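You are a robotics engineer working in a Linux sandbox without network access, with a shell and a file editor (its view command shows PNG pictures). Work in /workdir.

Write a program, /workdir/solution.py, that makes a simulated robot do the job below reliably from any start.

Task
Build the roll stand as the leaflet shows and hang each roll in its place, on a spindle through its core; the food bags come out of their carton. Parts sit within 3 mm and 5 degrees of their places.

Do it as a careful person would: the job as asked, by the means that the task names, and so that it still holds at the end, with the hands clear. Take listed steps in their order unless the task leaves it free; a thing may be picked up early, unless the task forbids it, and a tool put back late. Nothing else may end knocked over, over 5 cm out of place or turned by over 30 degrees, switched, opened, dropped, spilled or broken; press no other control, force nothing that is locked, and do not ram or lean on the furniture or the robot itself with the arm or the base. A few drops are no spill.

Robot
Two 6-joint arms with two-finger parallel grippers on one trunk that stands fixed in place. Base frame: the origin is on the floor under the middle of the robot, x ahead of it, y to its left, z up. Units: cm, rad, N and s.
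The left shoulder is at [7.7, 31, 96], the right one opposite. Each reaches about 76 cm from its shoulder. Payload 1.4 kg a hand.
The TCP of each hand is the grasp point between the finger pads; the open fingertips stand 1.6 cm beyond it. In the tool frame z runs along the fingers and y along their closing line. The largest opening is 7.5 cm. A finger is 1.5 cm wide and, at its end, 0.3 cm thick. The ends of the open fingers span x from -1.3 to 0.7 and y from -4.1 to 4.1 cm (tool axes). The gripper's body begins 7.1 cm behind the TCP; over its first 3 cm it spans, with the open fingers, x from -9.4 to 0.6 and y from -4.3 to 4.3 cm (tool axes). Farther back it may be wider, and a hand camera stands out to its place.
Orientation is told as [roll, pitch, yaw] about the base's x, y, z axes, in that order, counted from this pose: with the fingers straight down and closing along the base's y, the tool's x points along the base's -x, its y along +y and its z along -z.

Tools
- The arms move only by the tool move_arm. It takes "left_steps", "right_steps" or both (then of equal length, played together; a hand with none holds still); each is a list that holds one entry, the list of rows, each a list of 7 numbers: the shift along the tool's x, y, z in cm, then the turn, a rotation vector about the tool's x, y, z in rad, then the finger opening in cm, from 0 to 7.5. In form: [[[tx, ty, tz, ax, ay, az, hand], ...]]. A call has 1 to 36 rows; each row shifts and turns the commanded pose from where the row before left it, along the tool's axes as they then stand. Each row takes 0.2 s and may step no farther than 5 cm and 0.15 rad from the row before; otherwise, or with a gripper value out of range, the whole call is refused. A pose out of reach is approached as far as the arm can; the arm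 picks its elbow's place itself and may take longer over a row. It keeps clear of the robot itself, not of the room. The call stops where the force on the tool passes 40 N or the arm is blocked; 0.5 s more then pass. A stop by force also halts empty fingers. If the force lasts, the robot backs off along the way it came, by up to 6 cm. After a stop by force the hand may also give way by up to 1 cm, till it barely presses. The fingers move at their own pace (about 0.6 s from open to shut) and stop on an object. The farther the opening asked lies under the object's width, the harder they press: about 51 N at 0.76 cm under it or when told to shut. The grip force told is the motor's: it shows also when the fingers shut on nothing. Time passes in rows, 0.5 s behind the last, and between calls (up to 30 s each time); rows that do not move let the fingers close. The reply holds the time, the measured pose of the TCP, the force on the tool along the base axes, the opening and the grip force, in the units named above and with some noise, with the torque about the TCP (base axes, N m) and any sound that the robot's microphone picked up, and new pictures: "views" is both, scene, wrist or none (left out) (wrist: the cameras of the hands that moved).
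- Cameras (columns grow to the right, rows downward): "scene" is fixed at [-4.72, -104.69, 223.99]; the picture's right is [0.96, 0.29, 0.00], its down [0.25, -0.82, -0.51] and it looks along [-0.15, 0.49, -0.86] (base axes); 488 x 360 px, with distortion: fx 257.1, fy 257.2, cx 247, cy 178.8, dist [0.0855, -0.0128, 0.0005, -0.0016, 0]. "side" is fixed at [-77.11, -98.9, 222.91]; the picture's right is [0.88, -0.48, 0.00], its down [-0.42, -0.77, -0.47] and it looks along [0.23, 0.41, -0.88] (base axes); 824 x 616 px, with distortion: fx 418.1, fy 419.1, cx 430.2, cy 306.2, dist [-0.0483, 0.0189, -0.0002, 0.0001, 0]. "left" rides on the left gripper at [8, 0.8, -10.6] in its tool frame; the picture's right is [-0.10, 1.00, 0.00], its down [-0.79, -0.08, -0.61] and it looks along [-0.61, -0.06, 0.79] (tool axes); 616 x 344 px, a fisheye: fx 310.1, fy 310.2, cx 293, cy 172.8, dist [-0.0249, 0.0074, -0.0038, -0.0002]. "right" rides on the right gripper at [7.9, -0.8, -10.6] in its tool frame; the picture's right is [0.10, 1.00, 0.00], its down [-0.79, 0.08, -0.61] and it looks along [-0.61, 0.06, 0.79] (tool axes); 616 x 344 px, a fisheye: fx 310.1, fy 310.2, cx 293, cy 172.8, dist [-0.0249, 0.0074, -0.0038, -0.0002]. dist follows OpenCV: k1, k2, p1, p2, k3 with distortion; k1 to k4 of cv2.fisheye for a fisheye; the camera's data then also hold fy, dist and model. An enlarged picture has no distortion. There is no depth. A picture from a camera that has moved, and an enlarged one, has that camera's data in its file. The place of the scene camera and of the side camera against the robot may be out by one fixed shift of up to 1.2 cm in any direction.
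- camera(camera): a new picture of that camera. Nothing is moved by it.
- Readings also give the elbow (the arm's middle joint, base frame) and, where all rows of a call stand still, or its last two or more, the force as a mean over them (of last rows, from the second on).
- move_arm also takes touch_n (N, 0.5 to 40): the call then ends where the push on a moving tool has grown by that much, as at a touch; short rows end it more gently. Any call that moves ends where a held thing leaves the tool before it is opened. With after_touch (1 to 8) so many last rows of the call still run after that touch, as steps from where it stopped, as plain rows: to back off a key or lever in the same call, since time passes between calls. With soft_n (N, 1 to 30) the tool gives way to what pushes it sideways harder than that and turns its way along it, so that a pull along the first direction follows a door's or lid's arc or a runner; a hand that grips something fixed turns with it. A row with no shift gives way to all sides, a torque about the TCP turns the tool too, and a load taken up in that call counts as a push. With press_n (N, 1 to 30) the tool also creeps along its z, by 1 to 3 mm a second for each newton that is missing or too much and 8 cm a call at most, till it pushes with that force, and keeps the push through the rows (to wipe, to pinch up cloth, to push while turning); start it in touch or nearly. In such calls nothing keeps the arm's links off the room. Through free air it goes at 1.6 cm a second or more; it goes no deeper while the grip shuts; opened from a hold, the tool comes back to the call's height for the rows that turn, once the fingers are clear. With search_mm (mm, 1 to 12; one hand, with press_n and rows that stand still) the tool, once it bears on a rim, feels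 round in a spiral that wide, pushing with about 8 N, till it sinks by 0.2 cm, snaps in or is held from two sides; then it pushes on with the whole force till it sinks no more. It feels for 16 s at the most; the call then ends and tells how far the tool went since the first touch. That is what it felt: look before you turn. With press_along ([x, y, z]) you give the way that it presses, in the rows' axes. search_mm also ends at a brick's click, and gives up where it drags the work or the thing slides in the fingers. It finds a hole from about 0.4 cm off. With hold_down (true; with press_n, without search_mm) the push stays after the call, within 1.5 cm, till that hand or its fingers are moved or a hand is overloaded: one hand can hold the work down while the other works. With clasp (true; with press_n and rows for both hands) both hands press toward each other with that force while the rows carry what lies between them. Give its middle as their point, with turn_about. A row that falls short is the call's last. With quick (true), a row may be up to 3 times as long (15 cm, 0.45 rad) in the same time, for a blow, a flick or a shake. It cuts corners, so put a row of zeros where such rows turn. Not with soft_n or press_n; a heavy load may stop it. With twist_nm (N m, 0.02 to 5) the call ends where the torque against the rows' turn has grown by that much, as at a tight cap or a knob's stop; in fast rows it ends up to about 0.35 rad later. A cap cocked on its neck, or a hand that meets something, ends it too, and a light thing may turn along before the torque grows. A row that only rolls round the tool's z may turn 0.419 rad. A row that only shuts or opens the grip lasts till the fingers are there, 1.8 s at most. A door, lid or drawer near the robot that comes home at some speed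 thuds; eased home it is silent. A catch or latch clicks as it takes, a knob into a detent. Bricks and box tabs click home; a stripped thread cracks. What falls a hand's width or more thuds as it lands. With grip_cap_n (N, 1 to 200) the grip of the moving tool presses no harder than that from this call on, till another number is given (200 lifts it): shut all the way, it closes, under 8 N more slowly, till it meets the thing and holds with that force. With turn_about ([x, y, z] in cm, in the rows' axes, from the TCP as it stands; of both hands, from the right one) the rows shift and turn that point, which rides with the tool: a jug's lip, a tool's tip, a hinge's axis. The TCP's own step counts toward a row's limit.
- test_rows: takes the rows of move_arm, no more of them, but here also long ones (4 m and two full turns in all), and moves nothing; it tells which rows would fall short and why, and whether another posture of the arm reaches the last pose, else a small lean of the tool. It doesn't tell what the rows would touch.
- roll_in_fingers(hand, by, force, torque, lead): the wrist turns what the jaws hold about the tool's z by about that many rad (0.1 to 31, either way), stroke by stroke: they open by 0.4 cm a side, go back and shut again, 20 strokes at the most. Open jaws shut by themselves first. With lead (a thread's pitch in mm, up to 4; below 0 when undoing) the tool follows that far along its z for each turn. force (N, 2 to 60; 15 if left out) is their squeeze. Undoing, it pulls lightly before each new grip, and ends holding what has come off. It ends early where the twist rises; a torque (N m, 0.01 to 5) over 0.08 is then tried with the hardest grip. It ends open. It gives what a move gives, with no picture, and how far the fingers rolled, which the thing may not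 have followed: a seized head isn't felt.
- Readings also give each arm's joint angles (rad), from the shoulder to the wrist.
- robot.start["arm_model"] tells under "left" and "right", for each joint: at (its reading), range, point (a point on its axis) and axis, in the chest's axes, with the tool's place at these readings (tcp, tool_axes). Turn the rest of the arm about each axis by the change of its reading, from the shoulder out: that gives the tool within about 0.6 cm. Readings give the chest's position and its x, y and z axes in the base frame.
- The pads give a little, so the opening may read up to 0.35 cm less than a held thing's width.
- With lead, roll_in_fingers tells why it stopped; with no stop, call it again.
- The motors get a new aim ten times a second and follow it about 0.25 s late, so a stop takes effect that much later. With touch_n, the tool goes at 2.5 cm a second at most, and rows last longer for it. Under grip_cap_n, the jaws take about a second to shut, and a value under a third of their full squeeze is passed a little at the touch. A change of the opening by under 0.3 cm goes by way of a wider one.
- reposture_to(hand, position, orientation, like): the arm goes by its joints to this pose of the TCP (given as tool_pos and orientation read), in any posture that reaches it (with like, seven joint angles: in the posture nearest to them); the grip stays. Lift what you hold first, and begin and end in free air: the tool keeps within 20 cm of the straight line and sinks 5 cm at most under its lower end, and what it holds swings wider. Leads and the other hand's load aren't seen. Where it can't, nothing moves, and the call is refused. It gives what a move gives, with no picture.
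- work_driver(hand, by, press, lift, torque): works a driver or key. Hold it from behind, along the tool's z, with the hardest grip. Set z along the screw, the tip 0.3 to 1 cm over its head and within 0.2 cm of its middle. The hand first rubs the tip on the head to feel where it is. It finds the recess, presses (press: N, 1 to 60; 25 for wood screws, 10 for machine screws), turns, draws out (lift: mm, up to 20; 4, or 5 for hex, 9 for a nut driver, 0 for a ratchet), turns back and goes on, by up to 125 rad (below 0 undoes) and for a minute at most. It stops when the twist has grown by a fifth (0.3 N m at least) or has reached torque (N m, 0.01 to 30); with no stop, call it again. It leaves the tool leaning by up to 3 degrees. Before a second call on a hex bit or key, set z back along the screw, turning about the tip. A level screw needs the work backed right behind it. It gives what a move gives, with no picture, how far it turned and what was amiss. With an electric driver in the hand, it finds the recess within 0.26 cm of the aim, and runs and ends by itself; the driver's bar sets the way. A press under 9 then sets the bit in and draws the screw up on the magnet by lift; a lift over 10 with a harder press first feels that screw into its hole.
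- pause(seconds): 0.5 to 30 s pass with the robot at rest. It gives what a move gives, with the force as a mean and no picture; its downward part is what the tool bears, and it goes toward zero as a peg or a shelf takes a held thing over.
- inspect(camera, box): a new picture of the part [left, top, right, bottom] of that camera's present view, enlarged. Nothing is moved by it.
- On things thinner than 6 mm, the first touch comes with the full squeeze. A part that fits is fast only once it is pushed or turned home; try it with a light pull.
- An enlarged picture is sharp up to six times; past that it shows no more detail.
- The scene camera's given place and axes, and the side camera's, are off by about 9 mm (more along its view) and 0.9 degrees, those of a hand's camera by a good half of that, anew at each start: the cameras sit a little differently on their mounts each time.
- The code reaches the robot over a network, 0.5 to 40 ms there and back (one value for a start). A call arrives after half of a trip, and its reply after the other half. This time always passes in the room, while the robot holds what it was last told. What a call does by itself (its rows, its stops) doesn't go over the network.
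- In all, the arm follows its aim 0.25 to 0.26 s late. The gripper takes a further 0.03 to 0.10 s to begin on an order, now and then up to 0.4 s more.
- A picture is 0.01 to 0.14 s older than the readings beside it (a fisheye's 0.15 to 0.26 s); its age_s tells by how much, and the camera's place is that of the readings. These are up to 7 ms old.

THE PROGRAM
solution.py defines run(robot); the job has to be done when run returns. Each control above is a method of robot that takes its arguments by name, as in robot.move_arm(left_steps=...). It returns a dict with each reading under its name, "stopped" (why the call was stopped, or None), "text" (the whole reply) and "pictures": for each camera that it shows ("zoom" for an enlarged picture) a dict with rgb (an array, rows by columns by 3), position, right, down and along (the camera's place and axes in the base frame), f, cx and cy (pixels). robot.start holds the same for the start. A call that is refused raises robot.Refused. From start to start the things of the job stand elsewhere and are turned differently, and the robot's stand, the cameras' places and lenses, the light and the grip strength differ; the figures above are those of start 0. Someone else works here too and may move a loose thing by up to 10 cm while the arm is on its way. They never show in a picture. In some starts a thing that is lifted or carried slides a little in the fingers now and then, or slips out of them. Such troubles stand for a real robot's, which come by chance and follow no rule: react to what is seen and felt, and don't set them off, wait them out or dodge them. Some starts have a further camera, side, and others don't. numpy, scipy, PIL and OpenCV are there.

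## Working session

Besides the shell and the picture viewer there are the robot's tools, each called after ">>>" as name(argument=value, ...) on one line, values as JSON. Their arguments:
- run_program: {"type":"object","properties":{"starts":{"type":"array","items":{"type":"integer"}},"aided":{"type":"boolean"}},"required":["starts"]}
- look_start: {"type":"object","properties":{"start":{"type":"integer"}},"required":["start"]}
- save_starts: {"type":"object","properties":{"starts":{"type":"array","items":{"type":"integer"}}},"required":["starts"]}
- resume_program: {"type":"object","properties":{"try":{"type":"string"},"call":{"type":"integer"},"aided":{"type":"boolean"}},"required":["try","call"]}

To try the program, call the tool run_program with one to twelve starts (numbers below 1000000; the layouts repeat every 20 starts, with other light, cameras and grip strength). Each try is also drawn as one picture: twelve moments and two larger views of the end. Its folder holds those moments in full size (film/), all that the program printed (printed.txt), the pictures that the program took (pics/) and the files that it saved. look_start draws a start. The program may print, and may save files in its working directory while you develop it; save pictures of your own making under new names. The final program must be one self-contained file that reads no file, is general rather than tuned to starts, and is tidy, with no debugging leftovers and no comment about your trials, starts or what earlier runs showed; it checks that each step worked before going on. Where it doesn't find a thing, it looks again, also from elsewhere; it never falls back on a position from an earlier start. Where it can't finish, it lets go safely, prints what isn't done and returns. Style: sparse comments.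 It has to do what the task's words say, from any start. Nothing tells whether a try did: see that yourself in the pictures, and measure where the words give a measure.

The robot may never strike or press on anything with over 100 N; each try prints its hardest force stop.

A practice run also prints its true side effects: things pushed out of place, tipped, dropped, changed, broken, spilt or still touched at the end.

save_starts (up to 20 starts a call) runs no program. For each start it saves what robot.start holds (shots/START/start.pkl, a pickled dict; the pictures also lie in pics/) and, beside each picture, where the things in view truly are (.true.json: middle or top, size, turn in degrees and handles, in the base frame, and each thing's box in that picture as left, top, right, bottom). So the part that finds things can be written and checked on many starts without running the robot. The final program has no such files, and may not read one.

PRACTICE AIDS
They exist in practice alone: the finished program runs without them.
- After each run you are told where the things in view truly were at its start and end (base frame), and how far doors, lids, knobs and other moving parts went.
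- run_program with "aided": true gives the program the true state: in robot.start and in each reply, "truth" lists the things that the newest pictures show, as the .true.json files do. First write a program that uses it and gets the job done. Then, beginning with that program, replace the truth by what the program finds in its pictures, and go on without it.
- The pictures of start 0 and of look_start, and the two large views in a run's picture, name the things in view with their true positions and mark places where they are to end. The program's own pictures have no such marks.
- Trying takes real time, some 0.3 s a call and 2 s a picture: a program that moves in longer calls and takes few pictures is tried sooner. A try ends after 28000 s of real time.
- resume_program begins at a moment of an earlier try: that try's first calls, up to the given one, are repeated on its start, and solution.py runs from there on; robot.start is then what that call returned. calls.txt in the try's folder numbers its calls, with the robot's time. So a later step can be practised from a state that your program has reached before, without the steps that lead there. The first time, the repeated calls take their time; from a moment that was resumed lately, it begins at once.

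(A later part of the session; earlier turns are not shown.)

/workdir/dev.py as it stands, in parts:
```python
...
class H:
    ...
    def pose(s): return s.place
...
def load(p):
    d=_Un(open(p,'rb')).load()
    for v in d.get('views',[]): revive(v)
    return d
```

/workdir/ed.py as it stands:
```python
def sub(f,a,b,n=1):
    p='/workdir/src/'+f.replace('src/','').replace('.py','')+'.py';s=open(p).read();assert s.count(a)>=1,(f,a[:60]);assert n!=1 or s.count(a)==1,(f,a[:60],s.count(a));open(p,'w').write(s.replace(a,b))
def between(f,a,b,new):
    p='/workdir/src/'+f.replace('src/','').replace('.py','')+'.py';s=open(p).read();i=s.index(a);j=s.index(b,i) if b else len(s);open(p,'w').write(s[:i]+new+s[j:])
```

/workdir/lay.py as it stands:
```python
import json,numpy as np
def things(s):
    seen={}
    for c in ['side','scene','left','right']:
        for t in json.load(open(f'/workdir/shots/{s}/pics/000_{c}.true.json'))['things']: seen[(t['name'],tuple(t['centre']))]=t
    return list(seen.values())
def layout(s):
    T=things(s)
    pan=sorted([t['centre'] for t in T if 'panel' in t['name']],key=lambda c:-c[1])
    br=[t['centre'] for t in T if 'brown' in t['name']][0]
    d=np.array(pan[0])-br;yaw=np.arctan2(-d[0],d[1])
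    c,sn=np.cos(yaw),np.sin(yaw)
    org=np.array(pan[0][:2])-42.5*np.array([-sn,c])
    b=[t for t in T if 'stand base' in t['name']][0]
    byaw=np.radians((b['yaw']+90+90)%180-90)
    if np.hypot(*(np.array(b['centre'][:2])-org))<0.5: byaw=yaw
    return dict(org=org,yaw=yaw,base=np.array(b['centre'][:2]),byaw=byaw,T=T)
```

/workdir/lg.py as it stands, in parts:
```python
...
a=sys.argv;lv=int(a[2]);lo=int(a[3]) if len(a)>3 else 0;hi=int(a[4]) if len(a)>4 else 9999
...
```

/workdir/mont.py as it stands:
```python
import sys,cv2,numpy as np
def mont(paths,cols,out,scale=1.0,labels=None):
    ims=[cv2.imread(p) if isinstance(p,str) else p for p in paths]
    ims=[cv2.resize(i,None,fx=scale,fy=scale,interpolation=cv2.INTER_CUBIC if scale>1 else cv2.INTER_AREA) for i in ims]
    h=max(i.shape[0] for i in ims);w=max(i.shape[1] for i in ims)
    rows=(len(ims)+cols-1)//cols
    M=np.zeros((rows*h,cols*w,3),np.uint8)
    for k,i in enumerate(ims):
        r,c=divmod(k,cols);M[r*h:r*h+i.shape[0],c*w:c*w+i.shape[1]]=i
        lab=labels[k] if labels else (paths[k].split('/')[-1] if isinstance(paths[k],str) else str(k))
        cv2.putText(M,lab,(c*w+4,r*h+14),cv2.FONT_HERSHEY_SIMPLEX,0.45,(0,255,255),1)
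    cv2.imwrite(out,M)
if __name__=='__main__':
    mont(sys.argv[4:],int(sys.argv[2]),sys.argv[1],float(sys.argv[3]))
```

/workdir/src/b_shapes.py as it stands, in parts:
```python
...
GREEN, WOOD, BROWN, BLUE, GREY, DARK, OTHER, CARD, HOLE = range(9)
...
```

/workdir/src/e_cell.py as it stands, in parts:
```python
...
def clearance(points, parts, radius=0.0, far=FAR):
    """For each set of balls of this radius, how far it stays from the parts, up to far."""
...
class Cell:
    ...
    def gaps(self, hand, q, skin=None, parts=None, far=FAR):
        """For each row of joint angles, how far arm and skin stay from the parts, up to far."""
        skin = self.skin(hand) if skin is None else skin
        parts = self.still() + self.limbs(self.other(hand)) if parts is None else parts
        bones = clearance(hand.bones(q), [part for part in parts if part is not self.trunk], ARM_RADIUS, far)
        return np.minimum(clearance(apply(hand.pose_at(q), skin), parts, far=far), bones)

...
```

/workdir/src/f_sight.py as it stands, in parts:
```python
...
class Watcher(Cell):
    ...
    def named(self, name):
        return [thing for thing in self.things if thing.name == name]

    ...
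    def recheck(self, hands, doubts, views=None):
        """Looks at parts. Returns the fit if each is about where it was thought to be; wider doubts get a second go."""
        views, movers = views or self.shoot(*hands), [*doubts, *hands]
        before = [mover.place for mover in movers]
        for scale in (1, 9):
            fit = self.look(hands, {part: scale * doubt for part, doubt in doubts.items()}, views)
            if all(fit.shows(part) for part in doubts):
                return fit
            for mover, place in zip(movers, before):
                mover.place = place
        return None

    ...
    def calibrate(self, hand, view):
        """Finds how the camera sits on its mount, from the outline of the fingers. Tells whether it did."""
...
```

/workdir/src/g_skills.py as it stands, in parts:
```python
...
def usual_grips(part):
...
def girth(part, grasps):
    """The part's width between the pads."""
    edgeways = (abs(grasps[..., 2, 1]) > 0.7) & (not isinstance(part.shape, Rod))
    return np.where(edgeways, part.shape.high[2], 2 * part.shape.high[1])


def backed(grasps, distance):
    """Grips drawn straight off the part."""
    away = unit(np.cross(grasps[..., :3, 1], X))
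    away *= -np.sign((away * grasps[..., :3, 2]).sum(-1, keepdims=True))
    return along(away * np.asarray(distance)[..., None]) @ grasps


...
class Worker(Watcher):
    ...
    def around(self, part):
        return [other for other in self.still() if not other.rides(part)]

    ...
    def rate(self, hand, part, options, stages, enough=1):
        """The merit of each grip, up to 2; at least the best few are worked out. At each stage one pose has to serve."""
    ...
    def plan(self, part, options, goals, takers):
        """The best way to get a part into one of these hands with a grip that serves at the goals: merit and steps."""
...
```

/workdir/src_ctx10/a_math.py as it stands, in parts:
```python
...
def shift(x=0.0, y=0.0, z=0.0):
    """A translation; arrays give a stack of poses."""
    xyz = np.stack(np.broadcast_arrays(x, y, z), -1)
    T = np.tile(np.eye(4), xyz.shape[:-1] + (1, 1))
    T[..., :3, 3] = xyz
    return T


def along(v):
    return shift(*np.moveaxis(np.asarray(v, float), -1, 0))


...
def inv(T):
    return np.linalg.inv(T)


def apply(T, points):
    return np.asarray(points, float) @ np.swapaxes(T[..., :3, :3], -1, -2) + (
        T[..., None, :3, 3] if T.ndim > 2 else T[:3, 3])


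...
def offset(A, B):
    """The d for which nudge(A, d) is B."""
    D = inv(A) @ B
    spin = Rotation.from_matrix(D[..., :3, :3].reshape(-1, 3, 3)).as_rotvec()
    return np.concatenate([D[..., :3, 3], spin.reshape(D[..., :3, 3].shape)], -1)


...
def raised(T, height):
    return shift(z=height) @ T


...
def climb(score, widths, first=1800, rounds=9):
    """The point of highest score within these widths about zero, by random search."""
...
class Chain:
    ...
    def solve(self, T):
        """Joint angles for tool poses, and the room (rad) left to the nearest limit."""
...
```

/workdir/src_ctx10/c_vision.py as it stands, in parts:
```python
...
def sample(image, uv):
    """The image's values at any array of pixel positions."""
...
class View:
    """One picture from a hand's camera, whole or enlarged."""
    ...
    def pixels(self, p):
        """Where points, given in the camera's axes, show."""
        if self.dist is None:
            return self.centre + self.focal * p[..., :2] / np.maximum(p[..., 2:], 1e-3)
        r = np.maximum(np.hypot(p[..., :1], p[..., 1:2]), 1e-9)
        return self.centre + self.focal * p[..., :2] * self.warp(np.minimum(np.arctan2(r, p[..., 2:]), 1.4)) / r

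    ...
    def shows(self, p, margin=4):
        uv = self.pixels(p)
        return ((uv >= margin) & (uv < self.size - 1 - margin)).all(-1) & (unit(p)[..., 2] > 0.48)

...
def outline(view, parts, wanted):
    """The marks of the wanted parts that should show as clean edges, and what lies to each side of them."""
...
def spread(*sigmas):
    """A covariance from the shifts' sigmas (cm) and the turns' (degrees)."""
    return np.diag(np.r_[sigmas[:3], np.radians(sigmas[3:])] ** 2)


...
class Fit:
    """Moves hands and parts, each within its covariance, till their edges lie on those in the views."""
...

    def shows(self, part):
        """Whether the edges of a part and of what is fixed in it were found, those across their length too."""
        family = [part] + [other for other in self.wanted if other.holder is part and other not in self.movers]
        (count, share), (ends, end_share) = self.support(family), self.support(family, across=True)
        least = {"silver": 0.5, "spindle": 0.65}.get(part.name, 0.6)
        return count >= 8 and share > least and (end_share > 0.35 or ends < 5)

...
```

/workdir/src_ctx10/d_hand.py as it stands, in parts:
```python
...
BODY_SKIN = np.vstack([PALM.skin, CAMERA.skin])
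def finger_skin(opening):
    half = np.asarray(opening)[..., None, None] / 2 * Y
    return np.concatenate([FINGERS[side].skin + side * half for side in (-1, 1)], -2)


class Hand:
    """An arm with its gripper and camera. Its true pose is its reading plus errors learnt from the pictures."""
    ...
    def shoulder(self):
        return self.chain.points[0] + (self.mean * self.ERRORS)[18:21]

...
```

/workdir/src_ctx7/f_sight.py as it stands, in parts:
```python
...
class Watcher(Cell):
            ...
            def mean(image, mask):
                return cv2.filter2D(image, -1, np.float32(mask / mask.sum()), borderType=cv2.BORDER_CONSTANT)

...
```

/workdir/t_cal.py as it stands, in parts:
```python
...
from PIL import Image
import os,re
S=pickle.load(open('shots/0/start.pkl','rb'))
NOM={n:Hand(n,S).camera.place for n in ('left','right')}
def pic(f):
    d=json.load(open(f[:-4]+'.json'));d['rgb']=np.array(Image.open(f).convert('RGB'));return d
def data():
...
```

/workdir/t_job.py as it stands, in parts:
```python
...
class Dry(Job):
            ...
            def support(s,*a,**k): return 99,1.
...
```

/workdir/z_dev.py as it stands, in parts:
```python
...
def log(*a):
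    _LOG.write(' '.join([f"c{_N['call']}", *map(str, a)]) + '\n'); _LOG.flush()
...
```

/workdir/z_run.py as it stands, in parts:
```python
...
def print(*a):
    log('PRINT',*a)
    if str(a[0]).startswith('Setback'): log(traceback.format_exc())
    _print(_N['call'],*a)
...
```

```bash
cd /workdir && cat > e.py <<'EOF'
from ed import *
between('f_sight','    def calibrate(self','    def sight_board','''    def calibrate(self, hand, view):
        """Finds how the camera sits on its mount, from the outline of the dark fingers. Tells whether it did."""
        given = hand.camera.place
        bright = np.dstack([np.log(view.rgb.mean(-1) + 8), view.colours[..., :GREY].sum(-1)])

        def contrast(d):
            uv = view.pixels(apply(inv(view.pose), marks["point"]) - d[:, None])
            out = marks["normal"] * marks["lit"][:, None]
            return sum(np.tanh(sample(bright, uv + k * out) - sample(bright, uv - k * out)).mean((1, 2)) for k in reaches)

        for reaches, widths in (((2.5, 7), (1.7, 1.7, 3.4)), ((2,), (0.3, 0.4, 0.8))):
            marks = outline(view, hand.body, hand.fingers)
            hand.camera.place = hand.camera.place @ along(climb(contrast, widths, 3600))
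        uv = outline(view, hand.body, hand.fingers)["uv"]
        (left, top), (right, bottom) = np.clip([uv.min(0) - 12, uv.max(0) + 12], 0, view.size)
        middle = (left + right) // 2
        views = [view, self.enlarge(hand, (left, top, middle, bottom)), self.enlarge(hand, (middle, top, right, bottom))]
        fit = Fit(views, hand.body, hand.fingers, {hand.camera: spread(0.15, 0.15, 0.3, 0.1, 0.1, 0.4)})
        found = all(fit.support([finger])[1] > 0.7 for finger in hand.fingers)
        hand.camera.place = hand.camera.place if found else given
        return found

''')
EOF
python3 e.py; cat > t_cal3.py <<'EOF'
from t_cal import *
class W(Watcher):
    def __init__(s): pass
    def enlarge(s,h,box): return View(pic(s.z.pop(0)),h.camera,h.gains)
F=Fit.__init__
def f(s,*a): F(s,*a);f.last=s
Fit.__init__=f
w=W();M=[]
for d in data()[int(sys.argv[1])::2]:
    h=Hand(d['name'],S);h.gains=d['gains']
    for g,s in zip(h.fingers,(-1,1)): g.place=shift(y=s*3.0)
    h.camera.place=NOM[d['name']];v=View(pic(d['f']),h.camera,d['gains']);w.z=list(d['z'])
    ok=w.calibrate(h,v);e=offset(d['place'],h.camera.place)[:3];sup=[f.last.support([g])[1] for g in h.fingers];M.append(min(sup))
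    if not ok or np.abs(e).max()>0.08 or min(sup)<0.8: print(d['f'][5:],ok,offset(NOM[d['name']],h.camera.place)[:3],e,np.array(sup))
print(np.sort(M)[:12])
EOF
sed -i 's/^import os,re/import os,re,sys/' t_cal.py; (python3 t_cal3.py 0 > v/o1.txt & python3 t_cal3.py 1 > v/o2.txt; wait); cat v/o1.txt v/o2.txt
```

```text
024_start8/pics/004_left.png True [0.11 0.26 0.2 ] [-0.03  0.02 -0.09] [0.95 0.96]
027_start114/pics/004_left.png True [0.43 0.34 2.06] [-0.75 -0.55  2.97] [0.94 0.92]
027_start114/pics/014_left.png True [0.42 0.35 2.03] [-0.76 -0.55  2.94] [0.98 0.97]
[0.85 0.85 0.85 0.86 0.87 0.88 0.88 0.88 0.89 0.89 0.9  0.9 ]
024_start11/pics/011_right.png True [-0.03  0.47 -0.67] [-0.03  0.01  0.12] [0.97 0.91]
025_start37/pics/010_right.png True [0.68 0.29 0.07] [-0.01 -0.02  0.1 ] [0.91 0.97]
025_start43/pics/010_right.png True [-0.26 -0.11 -0.16] [-0.01 -0.01  0.09] [0.9  0.96]
026_start73/pics/011_right.png True [ 0.36  0.15 -0.64] [-0.03 -0.03  0.09] [0.82 1.  ]
027_start101/pics/010_right.png True [-0.03 -0.59 -0.08] [-0.03 -0.02  0.05] [0.76 1.  ]
027_start103/pics/010_right.png True [ 0.18 -0.05 -0.09] [-0.02  0.    0.11] [0.93 0.95]
027_start104/pics/011_right.png True [ 0.17  0.02 -0.21] [-0.05 -0.01  0.09] [0.94 0.98]
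027_start112/pics/011_right.png True [-0.14  0.33 -0.19] [-0.31 -0.18  1.52] [0.96 0.87]
027_start114/pics/009_left.png True [0.43 0.34 2.06] [-0.75 -0.56  2.97] [0.91 0.95]
027_start114/pics/019_left.png True [0.42 0.34 2.07] [-0.75 -0.56  2.98] [0.96 0.97]
[0.76 0.81 0.82 0.83 0.84 0.85 0.85 0.86 0.87 0.87 0.87 0.88]
```

```bash
cd /workdir && python3 lg.py 027_start102 0 110 135 | cut -c1-140 | grep -v MOVED; python3 lg.py 027_start102 0 395 500 | cut -c1-120 | grep "EXAM\|PRINT\|hang\|MOVED"; python3 lg.py 027_start111 0 360 412 | cut -c1-120 | grep "EXAM\|PRINT\|hang\|MOVED"; python3 lg.py 027_start111 2 484 497 | grep -v "fit[0-9]\|^[0-9]* \*[lr]" | cut -c1-170; python3 lg.py 027_start104 2 42 52 | cut -c1-170
```

```text
== runs/027_start102/log.txt
117 STEP t=320
117 forget rail
117 PRINT Setback: no hand can bring the rail to its place.
117 RECOVER 1 t=320
123 FOUND rail (0,31.1,0.8|0,0,0)
123 STEP t=349
123 forget rail
123 PRINT Setback: no hand can bring the rail to its place.
123 RECOVER 2 t=349
129 FOUND rail (-0.1,34.9,0.8|0,0,0)
129 STEP t=371
129 TAKE left rail x-7.5 z2.1 l0.9 s0.0
407 MOVED white food bag roll -8.7,-40.9,2.3 tilt 0 near -5.6,-40.7,2.3
414 MOVED blue cling film roll -2.8,-0.3,7.5 tilt 6 near -2.9,-0.1,7.5
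440 hang right white roll
447 EXAM True 4 white -0.15 sd 0.02 spindle -0.22 sd 0.03
450 MOVED roll spindle -8.3,0,7 tilt 15 near -2.8,0,8.3
452 EXAM True 4 white 0.20 sd 0.02 spindle 0.05 sd 0.03
459 EXAM True 4 white -0.03 sd 0.02
463 MOVED white food bag roll -8.3,0,6.4 tilt 11 near -5.6,-40.7,2.3
464 EXAM True 3 white -0.00 sd 0.02 spindle 0.06 sd 0.02
466 EXAM True 3 white -0.00 sd 0.02 spindle 0.06 sd 0.03
468 EXAM True 3 blue -0.36 sd 0.02 spindle 0.08 sd 0.03
471 EXAM True 3 blue -0.33 sd 0.02 spindle 0.06 sd 0.05
476 EXAM True 5 blue -0.42 sd 0.01 spindle 0.06 sd 0.01
481 EXAM True 5 blue -0.41 sd 0.01 spindle 0.06 sd 0.01
481 PRINT Setback: the blue roll does not sit in its place.
495 hang right blue roll
500 EXAM True 3 blue -0.01 sd 0.03 spindle 0.54 sd 0.05
368 hang right blue roll
375 EXAM True 3 blue 0.10 sd 0.03 spindle -0.09 sd 0.02
379 MOVED roll spindle -2.9,0.1,8.3 tilt 45 near 2.7,0.1,9.5
380 EXAM True 3 blue 0.21 sd 0.02 spindle 0.05 sd 0.03
385 EXAM True 3 blue 0.10 sd 0.02
391 EXAM True 3 blue 0.06 sd 0.02
395 MOVED blue cling film roll -2.8,-0.1,7.6 tilt 15 near 0,-26.1,1.8
396 EXAM True 3 blue 0.01 sd 0.02 spindle -0.63 sd 0.03
399 EXAM True 3 blue 0.04 sd 0.02 spindle -0.87 sd 0.03
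404 EXAM True 5 blue -0.04 sd 0.01 spindle -0.41 sd 0.02
409 EXAM False  blue -0.04 sd 0.00 spindle -0.41 sd 0.00
409 PRINT Setback: the blue roll does not sit in its place.
== runs/027_start111/log.txt
485 *spindle (0,0.03,0.03|0,-0.2,0.1) 36:1.00 19:1.00
485 *base (0,-0.01,-0.01|0,-0.1,0) 1095:0.91 344:0.88
485 *blue (0.04,0.11,0.08|0,0.4,0.2) 158:0.91 75:0.85
485 =SEEN blue (-2.9,-0.1,7.6) tilt 8 h 4.1 err (-0.2,0.1,0.1|-0.6)
485 =SEEN spindle (-2.9,0.1,8.3) tilt 75 h 1.5 err (-0.1,0,0|-0.5)
485 =SEEN base (0,0,1.4) tilt 0 h 2.8 err (-0.1,0,0.1|0.3)
485 EXAM True 3 blue -0.01 sd 0.01 spindle 0.12 sd 0.02
485 STEP t=1013
485 load white roll
485 TAKE right white x-3.0 z0.3 l0.4 s0.0
485 jaws right 7.50 -> w 7.5
486 go right (40.2,-39.9,81.9|-180,23,164) ->  off (0.1,-0.02,-0.05|0.1,-0.2,-0.1) F 4,-1,-1 w 7.5
487 settle right (40.2,-39.9,80.9|-180,23,164) 0.50
488 seek right white
489 *white (0.22,-0.06,0.18|0,-0.4,-0.4) 59:0.95 14:1.00
489 =SEEN white (-4.8,-51.5,0.8) tilt 0 h 4.0 err (-0.4,0.1,0.3|0.0) -> True -> True
489 jaws right 6.00 -> w 6.01
490 settle right (40,-39.8,80.3|-180,23,163) 0.25
492 slide right (40,-39.8,76.2|-180,23,163) ->  off (-0.1,-0.02,-0.01|0,0.1,-0.1) F -1,1,2 w 6.01
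493 settle right (40,-39.8,76.1|-180,23,163) 0.20 5
493 jaws right 0 -> w 0.0
494 jaws right 6.00 -> w 5.97
495 slide right (40,-39.8,81.1|-180,23,163) ->  off (-0.05,0.06,0|0.1,0.3,0) F 0,0,-2 w 5.97
496 forget white
496 !! load the fingers did not close on the white
496 PRINT Setback: the fingers did not close on the white.
496 RECOVER 1 t=1039
497 rise left 1.50
== runs/027_start104/log.txt
43 watch right
44 align left (0.5,-11.2,5.3|0,-2,0) 0.50
44 settle left (43.5,-12.9,86.1|-180,43,-177) 0.50 14
50 fit15 3.0s 433:0.87 449:0.72
50 *left (0.15,0.36,0.63|-0.9,0.4,0.5)
50 *right (0.29,0.14,0.04|0,0.3,0.1)
50 *panel (-0.6,0.14,0.05|0.5,1.3,-0.2) 166:0.28 73:0.34
50 *base (0,-0.02,-0.03|0,0,0) 315:0.95 61:0.87
50 fit16 4.5s 453:0.85 518:0.79
50 *left (-0.01,-0.02,0.03|0,0,0)
50 *right (0.03,0.03,0|0,0,0)
50 *panel (-1.04,-0.49,-1.63|-1,4.3,1.5) 208:0.35 88:0.37
50 *base (-0.01,-0.01,-0.04|0.1,-0.1,-0.1) 330:0.99 57:0.99
50 =TRUE panel (0.2,-9.9,7.5) tilt 7 h 11.8 err (0,-0.7,4.4|0.2)
50 =TRUE base (0.1,0,1.4) tilt 0 h 2.8 err (-0.1,0,0.2|0.3)
50 !! align the panel does not show over its place
50 PRINT Setback: the panel does not show over its place.
50 RECOVER 1 t=140
51 rise left 1.50
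52 rise right 1.50
52 seek right panel
```

```bash
cd /workdir && python3 lg.py 027_start104 2 33 75 | grep -v "fit[0-9]\|^[0-9]* \*[lrb]\|=SEEN base\|=TRUE base" | cut -c1-150 | head -60; python3 lg.py 027_start102 1 383 416 | grep -v "fit[0-9]"| cut -c1-150; grep "^c39[69]  fit\|^c404  fit\|^c409  fit" runs/027_start111/log.txt
```

```text
== runs/027_start104/log.txt
33 settle left (40.8,36.9,86.6|180,40,-177) 0.50
34 seek left panel
35 *panel (-0.03,0.02,-0.01|0,0,-0.1) 55:0.99 17:1.00
35 =SEEN panel (0,38.7,6.2) tilt 0 h 11.8 err (-0.1,0,0|0.2) -> True -> True
35 jaws left 2.00 -> w 2.03
36 settle left (40.8,36.9,85.8|180,40,-177) 0.25
37 slide left (40.8,36.9,81.3|180,40,-177) ->  off (-0.15,0.06,-0.02|0.1,0.1,0) F -1,0,1 w 2.03
38 settle left (40.8,36.9,81.1|180,40,-177) 0.20 5
39 jaws left 0 -> w 0.98
40 lift left
40 slide left (40.9,37,85.1|180,40,-177) ->  off (-0.26,-0.01,-0.26|-0.2,1,-0.1) F 0,0,0 w 0.94
41 insert left right panel
41 go left (43.3,-12.9,86.7|-180,40,-177)
41 park right ->  off (0.74,1.08,0.98|2.2,-1.4,0.2) F 4,-3,2 w 0.93
43 watch right
44 align left (0.5,-11.2,5.3|0,-2,0) 0.50
44 settle left (43.5,-12.9,86.1|-180,43,-177) 0.50 14
50 *panel (-0.6,0.14,0.05|0.5,1.3,-0.2) 166:0.28 73:0.34
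50 *panel (-1.04,-0.49,-1.63|-1,4.3,1.5) 208:0.35 88:0.37
50 =TRUE panel (0.2,-9.9,7.5) tilt 7 h 11.8 err (0,-0.7,4.4|0.2)
50 !! align the panel does not show over its place
50 PRINT Setback: the panel does not show over its place.
50 RECOVER 1 t=140
51 rise left 1.50
52 rise right 1.50
52 seek right panel
53 *panel (-1,-0.04,-0.33|-0.5,4.3,-1) 167:0.37 71:0.36
53 *panel (-0.93,0.43,-2.5|2.3,3.3,-0.1) 178:0.53 72:0.57
53 =TRUE panel (0.2,-9.9,7.5) tilt 7 h 11.8 err (0.4,-0.3,3.9|0.6)
53 RELOCATE panel (-0.75,0.62,-3.43|4,1.3,0.1) -> False
53 watch right
55 *panel (-0.3,-0.11,-0.4|-0.3,1.7,-0.7) 149:0.96 79:0.98
55 =SEEN panel (0.2,-9.9,7.5) tilt 7 h 11.8 err (-0.1,0,-0.1|0.3) -> True -> True
55 seek right base
56 =SEEN panel (0.2,-9.9,7.5) tilt 7 h 11.8 err (-0.1,-0.1,-0.1|0.3) -> True -> True
56 STEP t=166
56 fill right panel left panel
56 insert left right panel
56 go left (43.8,-12.9,90.5|-175,43,-173)
56 park right ->  off (-0.1,1.12,-3.85|3.9,2.8,0.3) F 10,-9,-1 w 0.96
58 watch right
59 align left (0.5,-11.2,5.3|0,-2,0) 0.50
59 settle left (43.9,-12.9,89.9|-175,46,-173) 0.50 14
64 *panel (0.63,-0.1,-0.06|-0.9,-3.9,1.5) 166:0.96 80:0.93
64 =SEEN panel (0.2,-12.1,11.2) tilt 6 h 14.4 err (0,0.1,-0.1|-0.1)
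64 settle left (44,-12.9,90|-176,42,-175) 0.50 14
66 *panel (-0.01,-0.04,0.01|-0.3,0,0.1) 170:0.92 86:0.93
66 =SEEN panel (0.4,-11.6,11.5) tilt 2 h 12.8 err (-0.1,0.1,-0.1|-0.1)
66 align left (0.5,-11.2,3.8|0,-2,0) 0.20
66 settle left (44,-12.9,88.5|-177,42,-176) 0.20 14
69 *panel (0.01,0.02,0|0.1,0,0) 174:0.91 80:0.88
69 =SEEN panel (0.3,-11.3,9.6) tilt 2 h 12.7 err (0,0,0|-0.4)
69 enter left right panel (0,-11.2,1.8|0,0,0)
69 slide left ..(43.9,-12.9,86.9|-177,40,-176) ->  off (0.1,0.17,-0.11|0.2,-0.2,0) F 4,-8,-1 w 0.91
72 *panel (-0.11,-0.07,0.02|-0.5,-0.1,-0.1) 135:0.93 77:0.91
72 =SEEN panel (0,-11.3,7.9) tilt 1 h 12.0 err (-0.1,0.1,-0.1|0.5)
72 slide left ..(44.1,-12.9,86|-177,40,-176) ->  off (0.02,0.12,0.52|0,-0.2,0) F -1,0,-1 w 0.91
74 *panel (0.01,-0.04,-0.01|-0.3,0.1,0.1) 134:0.94 79:0.94
74 =SEEN panel (0.2,-11.3,7.7) tilt 0 h 11.8 err (-0.1,0,-0.1|-0.4)
== runs/027_start102/log.txt
384 EXAM True 3 blue 0.02 sd 0.02
384 RELEASE blue (-2.83,0.02,8|0.3,0.2,90.3) F -1,-1,0
384 let_go right base
386 slide right (43.2,-12.3,87.9|-174,22,-87) ->  off (0.26,-0.05,0.03|0.3,-0.6,0) F 3,1,-1 w 4.59
387 audit blue roll
388 MOVED blue cling film roll -2.9,-0.1,7.5 tilt 6 near 0,-26.1,1.8
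389 EXAM True 3 blue 0.03 sd 0.02 spindle 0.06 sd 0.02
389 STEP t=962
389 load white roll
389 unpack white
389 TAKE right white x-8.5 z0.4 l0.4 s0.0
390 go right (33.4,-49.7,83.4|-180,24,-178) ->  off (0.28,0.23,0.16|-0.1,-0.5,0.2) F 3,-2,0 w 7.5
392 seek right white
395 slide right (33.3,-50,77.6|-180,25,-178) ->  off (-0.02,0.05,0.01|0,-0.1,0.2) F 1,-2,1 w 6.52
397 watch left
398 slide right ..(29.3,-50.1,77.5|-180,23,-179) ->  off (0.69,-0.23,0.2|-0.2,-1.4,0) F 2,-2,-1 w 4.0
400 RELEASE white (-9.25,-0.22,2.94|-0.3,-1,-1.2) F 2,0,-2
400 let_go right carton
402 slide right (29.9,-50.2,82.7|-179,24,-178) ->  off (-0.46,0.23,-0.27|0.2,0.7,-0.1) F 0,1,-3 w 7.01
403 TAKE right white x-5.5 z0.4 l0.3 s0.0
404 go right (33,-50.1,83.2|-180,17,-177) ->  off (-0.21,-0.09,0.05|0.1,0.3,-0.1) F -4,4,0 w 7.52
406 seek right white
407 MOVED white food bag roll -8.7,-40.9,2.3 tilt 0 near -5.6,-40.7,2.3
409 slide right (33.2,-50.2,77.6|-180,17,-178) ->  off (0.03,-0.01,-0.04|-0.1,0.1,-0.3) F 4,-4,-2 w 6.49
411 watch left
412 slide right ..(20.6,-50.3,77.5|-180,17,-178) ->  off (0.21,0.26,-0.21|0.2,-0.2,0.3) F 4,-4,-2 w 4.01
414 MOVED blue cling film roll -2.8,-0.3,7.5 tilt 6 near -2.9,-0.1,7.5
414 lift right
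414 slide right (20.8,-50,84.1|180,17,-178) ->  off (-0.31,0.36,-0.12|0.4,0.7,0.2) F 2,-3,-2 w 4.01
415 TAKE left spindle x-12.3 z1.4 l0.5 s0.0
416 go left (33.8,42.2,79|180,29,180)
c396  fit73 3.9s 449:0.87 458:0.90 299:0.86
c396  fit74 3.7s 447:0.87 455:0.91 292:0.87
c399  fit75 2.9s 522:0.93 461:0.91 195:0.90
c404  fit76 1.8s 530:0.93 682:0.86 174:0.81 253:0.88 90:0.71
c409  fit77 2.0s 516:0.90 684:0.85 147:0.79 270:0.87 88:0.73
c409  fit78 2.2s 516:0.90 684:0.85 147:0.78 274:0.87 88:0.72
```

```bash
cd /workdir && cat > ov.py <<'EOF'
"""ov.py out scale fit.jpg... : lays the views of fit overlays side by side"""
import cv2,numpy as np,sys
rows=[]
for f in sys.argv[3:]:
    i=cv2.imread(f);H=i.shape[0];nz=max(k for k in range(5) if (H-924*k)>=516 and (H-924*k)%516==0);nw=(H-924*nz)//516
    rows.append(np.hstack([i[516*k:516*(k+1)] for k in range(nw)]+[cv2.resize(i[516*nw+924*k:516*nw+924*(k+1)],(516,516),interpolation=cv2.INTER_AREA) for k in range(nz)]))
W=max(r.shape[1] for r in rows);s=float(sys.argv[2])
cv2.imwrite(sys.argv[1],cv2.resize(np.vstack([np.pad(r,((0,0),(0,W-r.shape[1]),(0,0))) for r in rows]),None,fx=s,fy=s,interpolation=cv2.INTER_AREA))
EOF
python3 - <<'EOF'
import cv2,numpy as np
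R=[]
for n,ks in ((72,None),(74,None),(75,None),(76,None)):
    i=cv2.imread(f'/workdir/runs/027_start111/fit{n:03d}.jpg');z=i[1032:]
    R+=[cv2.resize(z[924*k:924*(k+1)],(600,600),interpolation=cv2.INTER_AREA) for k in range(len(z)//924)]
print(len(R));R+=[0*R[0]]*(6-len(R))
cv2.imwrite('/workdir/v/a.png',np.vstack([np.hstack(R[:3]),np.hstack(R[3:6])]))
EOF
python3 lg.py 027_start111 2 391 409 | grep "spindle" | cut -c1-150
```

```text
6
396 *spindle (-0.03,0.03,0.06|0,-0.1,0.2) 47:0.65 31:0.47
396 *spindle (-0.62,0.13,0.1|0,-0.8,0.5) 38:0.70 29:0.64
396 WRONG spindle (-2.9,0.1,8.3) tilt 45 h 1.7 err (-0.2,-0.7,0.1|-0.1)
396 EXAM True 3 blue 0.01 sd 0.02 spindle -0.63 sd 0.03
399 *spindle (-0.25,-0.08,0.1|0,-0.3,-0.4) 39:0.76 27:0.78
399 WRONG spindle (-2.9,0.1,8.3) tilt 45 h 1.7 err (-0.1,-1,0.2|-0.6)
399 EXAM True 3 blue 0.04 sd 0.02 spindle -0.87 sd 0.03
404 *spindle (0.47,-0.05,-0.09|0,-0.5,0.2) 111:0.66 60:0.60
404 =SEEN spindle (-2.9,0.1,8.3) tilt 45 h 1.7 err (-0.2,-0.5,0.2|-0.5)
404 EXAM True 5 blue -0.04 sd 0.01 spindle -0.41 sd 0.02
409 *spindle (0,-0.03,-0.05|0,-0.3,-0.1) 112:0.64 55:0.62
409 *spindle (0.01,-0.02,-0.28|0,-1.3,-0.1) 112:0.65 58:0.64
409 =TRUE spindle (-2.9,0.1,8.3) tilt 45 h 1.7 err (-0.2,-0.5,0.2|-0.5)
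409 EXAM False  blue -0.04 sd 0.00 spindle -0.41 sd 0.00
```

View /workdir/v/a.png

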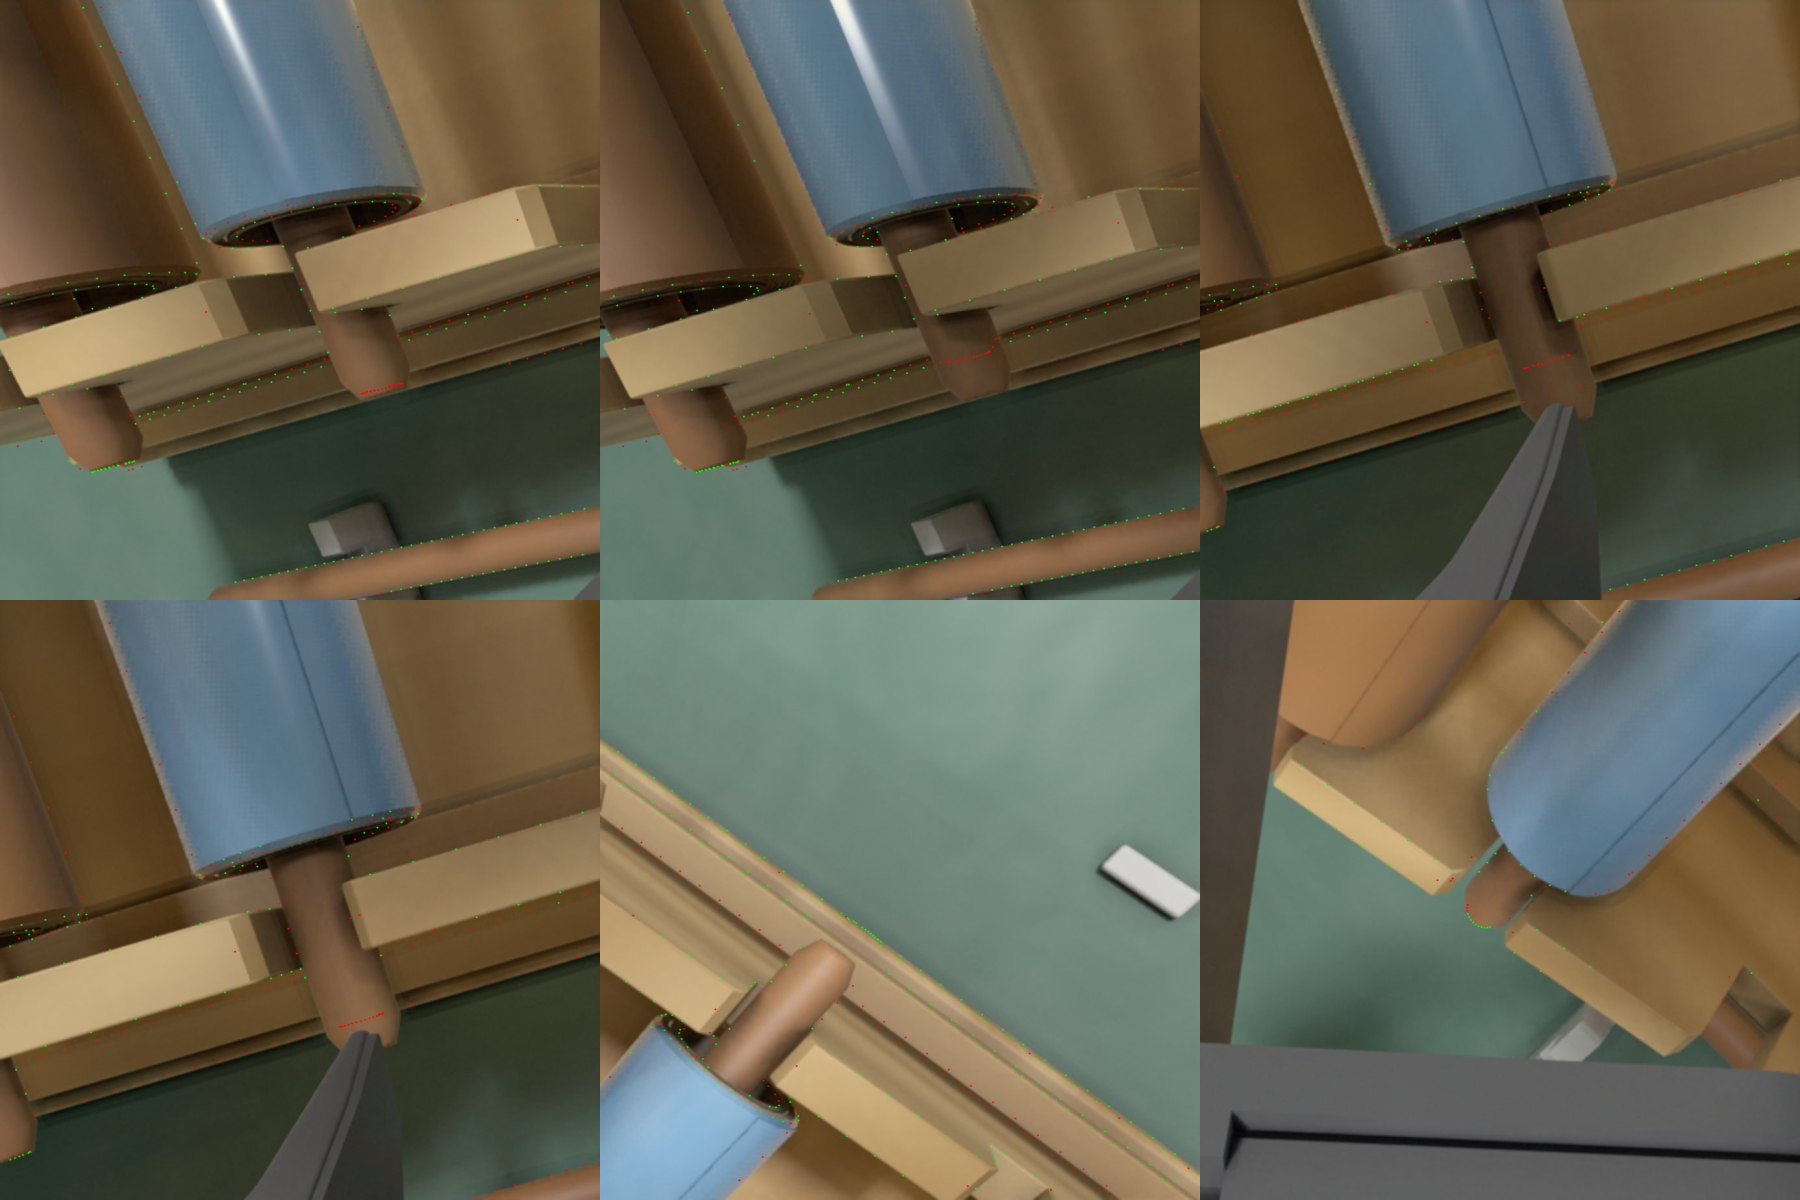

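```bash
cd /workdir && cat > e.py <<'EOF'
from ed import *
sub('c_vision','def shows(self, part):','def shows(self, part, extra=0.0):')
sub('c_vision','return count >= 8 and share > least and (end_share > 0.35 or ends < 5)','return count >= 8 and share > least + extra and (end_share > 0.35 + 2 * extra or ends < 5)')
sub('f_sight','''        for scale in (1, 9):
''','''        for scale, extra in ((1, 0.0), (9, 0.1)):
''')
sub('f_sight','if all(fit.shows(part) for part in doubts):','if all(fit.shows(part, extra) for part in doubts):')
EOF
python3 e.py; python3 lg.py 027_start102 0 129 200 | cut -c1-140 | grep -v MOVED | head; cat > t_p.py <<'EOF'
from dev import *
c=load('runs/027_start102/step117.pkl')['cell'];c.spoilt=getattr(c,'spoilt',[]);print(len(c.spoilt))
seat=c.notches[0];goals=[c.base.pose@seat.places]
def gs(g): return f"x{-g[0,3]*np.sign(g[0,0]):.1f} l{np.arcsin(-g[0,2]*np.sign(g[0,0])):.1f} s{np.arcsin(g[2,1]):.1f}"
print(c.base.pose[:3,3],[h.shoulder() for h in c.hands])
for part in c.named('rail')[:1]:
    o=usual_grips(part)
    for h in c.hands:
        m=c.rate(h,part,o,goals,np.inf);print(h.name,'goal',np.isfinite(m).sum(),[(gs(o[0][k]),round(m[k],2)) for k in np.argsort(-m)[:6] if np.isfinite(m[k])])
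        print('   room',np.sort(h.reaches(goals[0][:,None]@o[0]).max(0))[-6:])
        m=c.rate(h,part,o,[part.pose[None]],np.inf);print(h.name,'pick',np.isfinite(m).sum(),m.max())
    for k in range(3):
        t=time.time();m,s=c.plan(part,o,goals,c.hands);print(m,s and [(h.name,gs(g)) for h,g,_ in s],time.time()-t)
EOF
python3 t_p.py
```

```text
== runs/027_start102/log.txt
129 FOUND rail (-0.1,34.9,0.8|0,0,0)
129 STEP t=371
129 TAKE left rail x-7.5 z2.1 l0.9 s0.0
141 TAKE right rail x7.5 z2.1 l0.1 s0.0
154 TAKE left rail x0.6 z1.6 l-0.0 s1.6
183 STEP t=518
183 TAKE left rail x0.0 z2.1 l0.2 s0.0
187 RELOCATE rail (-0.06,0,0.03|0,0,0) -> True -> True
0
[46.43 -8.8  74.68] [array([ 6.58, 30.6 , 91.59]), array([  5.78, -29.74,  91.74])]
left goal 8 [('x-0.6 l-0.1 s1.6', np.float64(0.65)), ('x-0.6 l-0.1 s1.6', np.float64(0.65)), ('x0.3 l-0.0 s1.6', np.float64(0.61)), ('x0.3 l0.0 s1.6', np.float64(0.61)), ('x0.6 l-0.0 s1.6', np.float64(0.61)), ('x0.6 l0.0 s1.6', np.float64(0.61))]
   room [0.49 0.49 0.49 0.49 0.49 0.49]
left pick 90 1.9999999999999998
right goal 0 []
   room [0.29 0.29 0.29 0.29 0.3  0.3 ]
right pick 0 -inf
-inf None 15.52777099609375
-1.8514291438187946 [('left', 'x-7.5 l0.9 s0.0'), ('right', 'x9.0 l0.2 s0.0'), ('left', 'x0.3 l-0.0 s1.6')] 16.329833507537842
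-1.8514291438187946 [('left', 'x-7.5 l0.9 s0.0'), ('right', 'x9.0 l0.2 s0.0'), ('left', 'x0.3 l-0.0 s1.6')] 9.93321442604065
```

```bash
cd /workdir && cat >> t_p.py <<'EOF'
EOF
sed -i 's/for k in range(3):/for k in range(0):/' t_p.py; cat >> t_p.py <<'EOF'
h=c.right;g=o[0];T=(goals[0][:,None]@g).reshape(-1,4,4);G=np.tile(g,(2,1,1));P=np.repeat(goals[0],len(g),0)
r=h.reaches(T);k=np.argsort(-r)[:40:3]
for i in k:
    q=h.solve(T[i:i+1])[0]
    print(gs(G[i]),'room %.2f up %.2f back %.2f'%(r[i],h.reaches(raised(T[i],8.)),h.reaches(P[i]@backed(G[i],5))),'fing %.2f'%clearance(apply(T[i:i+1],finger_skin(girth(part,G[i])+.7)),c.around(part))[0],
      [(p.name,round(float(c.gaps(h,q,BODY_SKIN,[p],3)[0]),1)) for p in c.around(part) if c.gaps(h,q,BODY_SKIN,[p],3)[0]<1.8])
EOF
python3 t_p.py | tail -14
```

```text
x1.2 l-0.1 s-1.6 room 0.30 up 0.48 back 0.17 fing -0.49 [('panel', -2.1)]
x0.9 l-0.1 s-1.6 room 0.29 up 0.47 back 0.16 fing -0.26 [('panel', -1.8)]
x0.3 l-0.1 s-1.6 room 0.28 up 0.46 back 0.15 fing 0.34 [('panel', 1.7), ('panel', -1.2)]
x0.0 l-0.1 s-1.6 room 0.28 up 0.46 back 0.14 fing 0.64 [('panel', 1.4), ('panel', -0.9)]
x-0.6 l-0.1 s-1.6 room 0.26 up 0.45 back 0.13 fing 1.24 [('panel', 0.8), ('panel', -0.3)]
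x-0.9 l-0.1 s-1.6 room 0.26 up 0.44 back 0.12 fing 1.54 [('panel', 0.5), ('panel', -0.0)]
x1.2 l0.0 s-1.6 room 0.25 up 0.43 back 0.11 fing 0.10 [('panel', 1.6), ('panel', -0.9)]
x0.9 l0.0 s-1.6 room 0.24 up 0.43 back 0.11 fing 0.40 [('panel', 1.3), ('panel', -0.6)]
x0.3 l0.0 s-1.6 room 0.23 up 0.42 back 0.09 fing 1.00 [('panel', 0.7), ('panel', 0.0)]
x0.0 l0.0 s-1.6 room 0.22 up 0.41 back 0.09 fing 1.30 [('panel', 0.4), ('panel', 0.3)]
x-0.6 l0.0 s-1.6 room 0.21 up 0.40 back 0.07 fing 1.90 [('panel', -0.2), ('panel', 0.9)]
x-0.9 l-0.0 s-1.6 room 0.20 up 0.40 back 0.07 fing 2.20 [('panel', -0.5), ('panel', 1.2)]
x-1.2 l0.0 s-1.6 room 0.20 up 0.39 back 0.06 fing 2.50 [('panel', -0.2), ('panel', 1.5)]
x0.9 l0.1 s-1.6 room 0.19 up 0.39 back 0.06 fing 1.01 [('panel', -0.0), ('panel', 0.7)]
```

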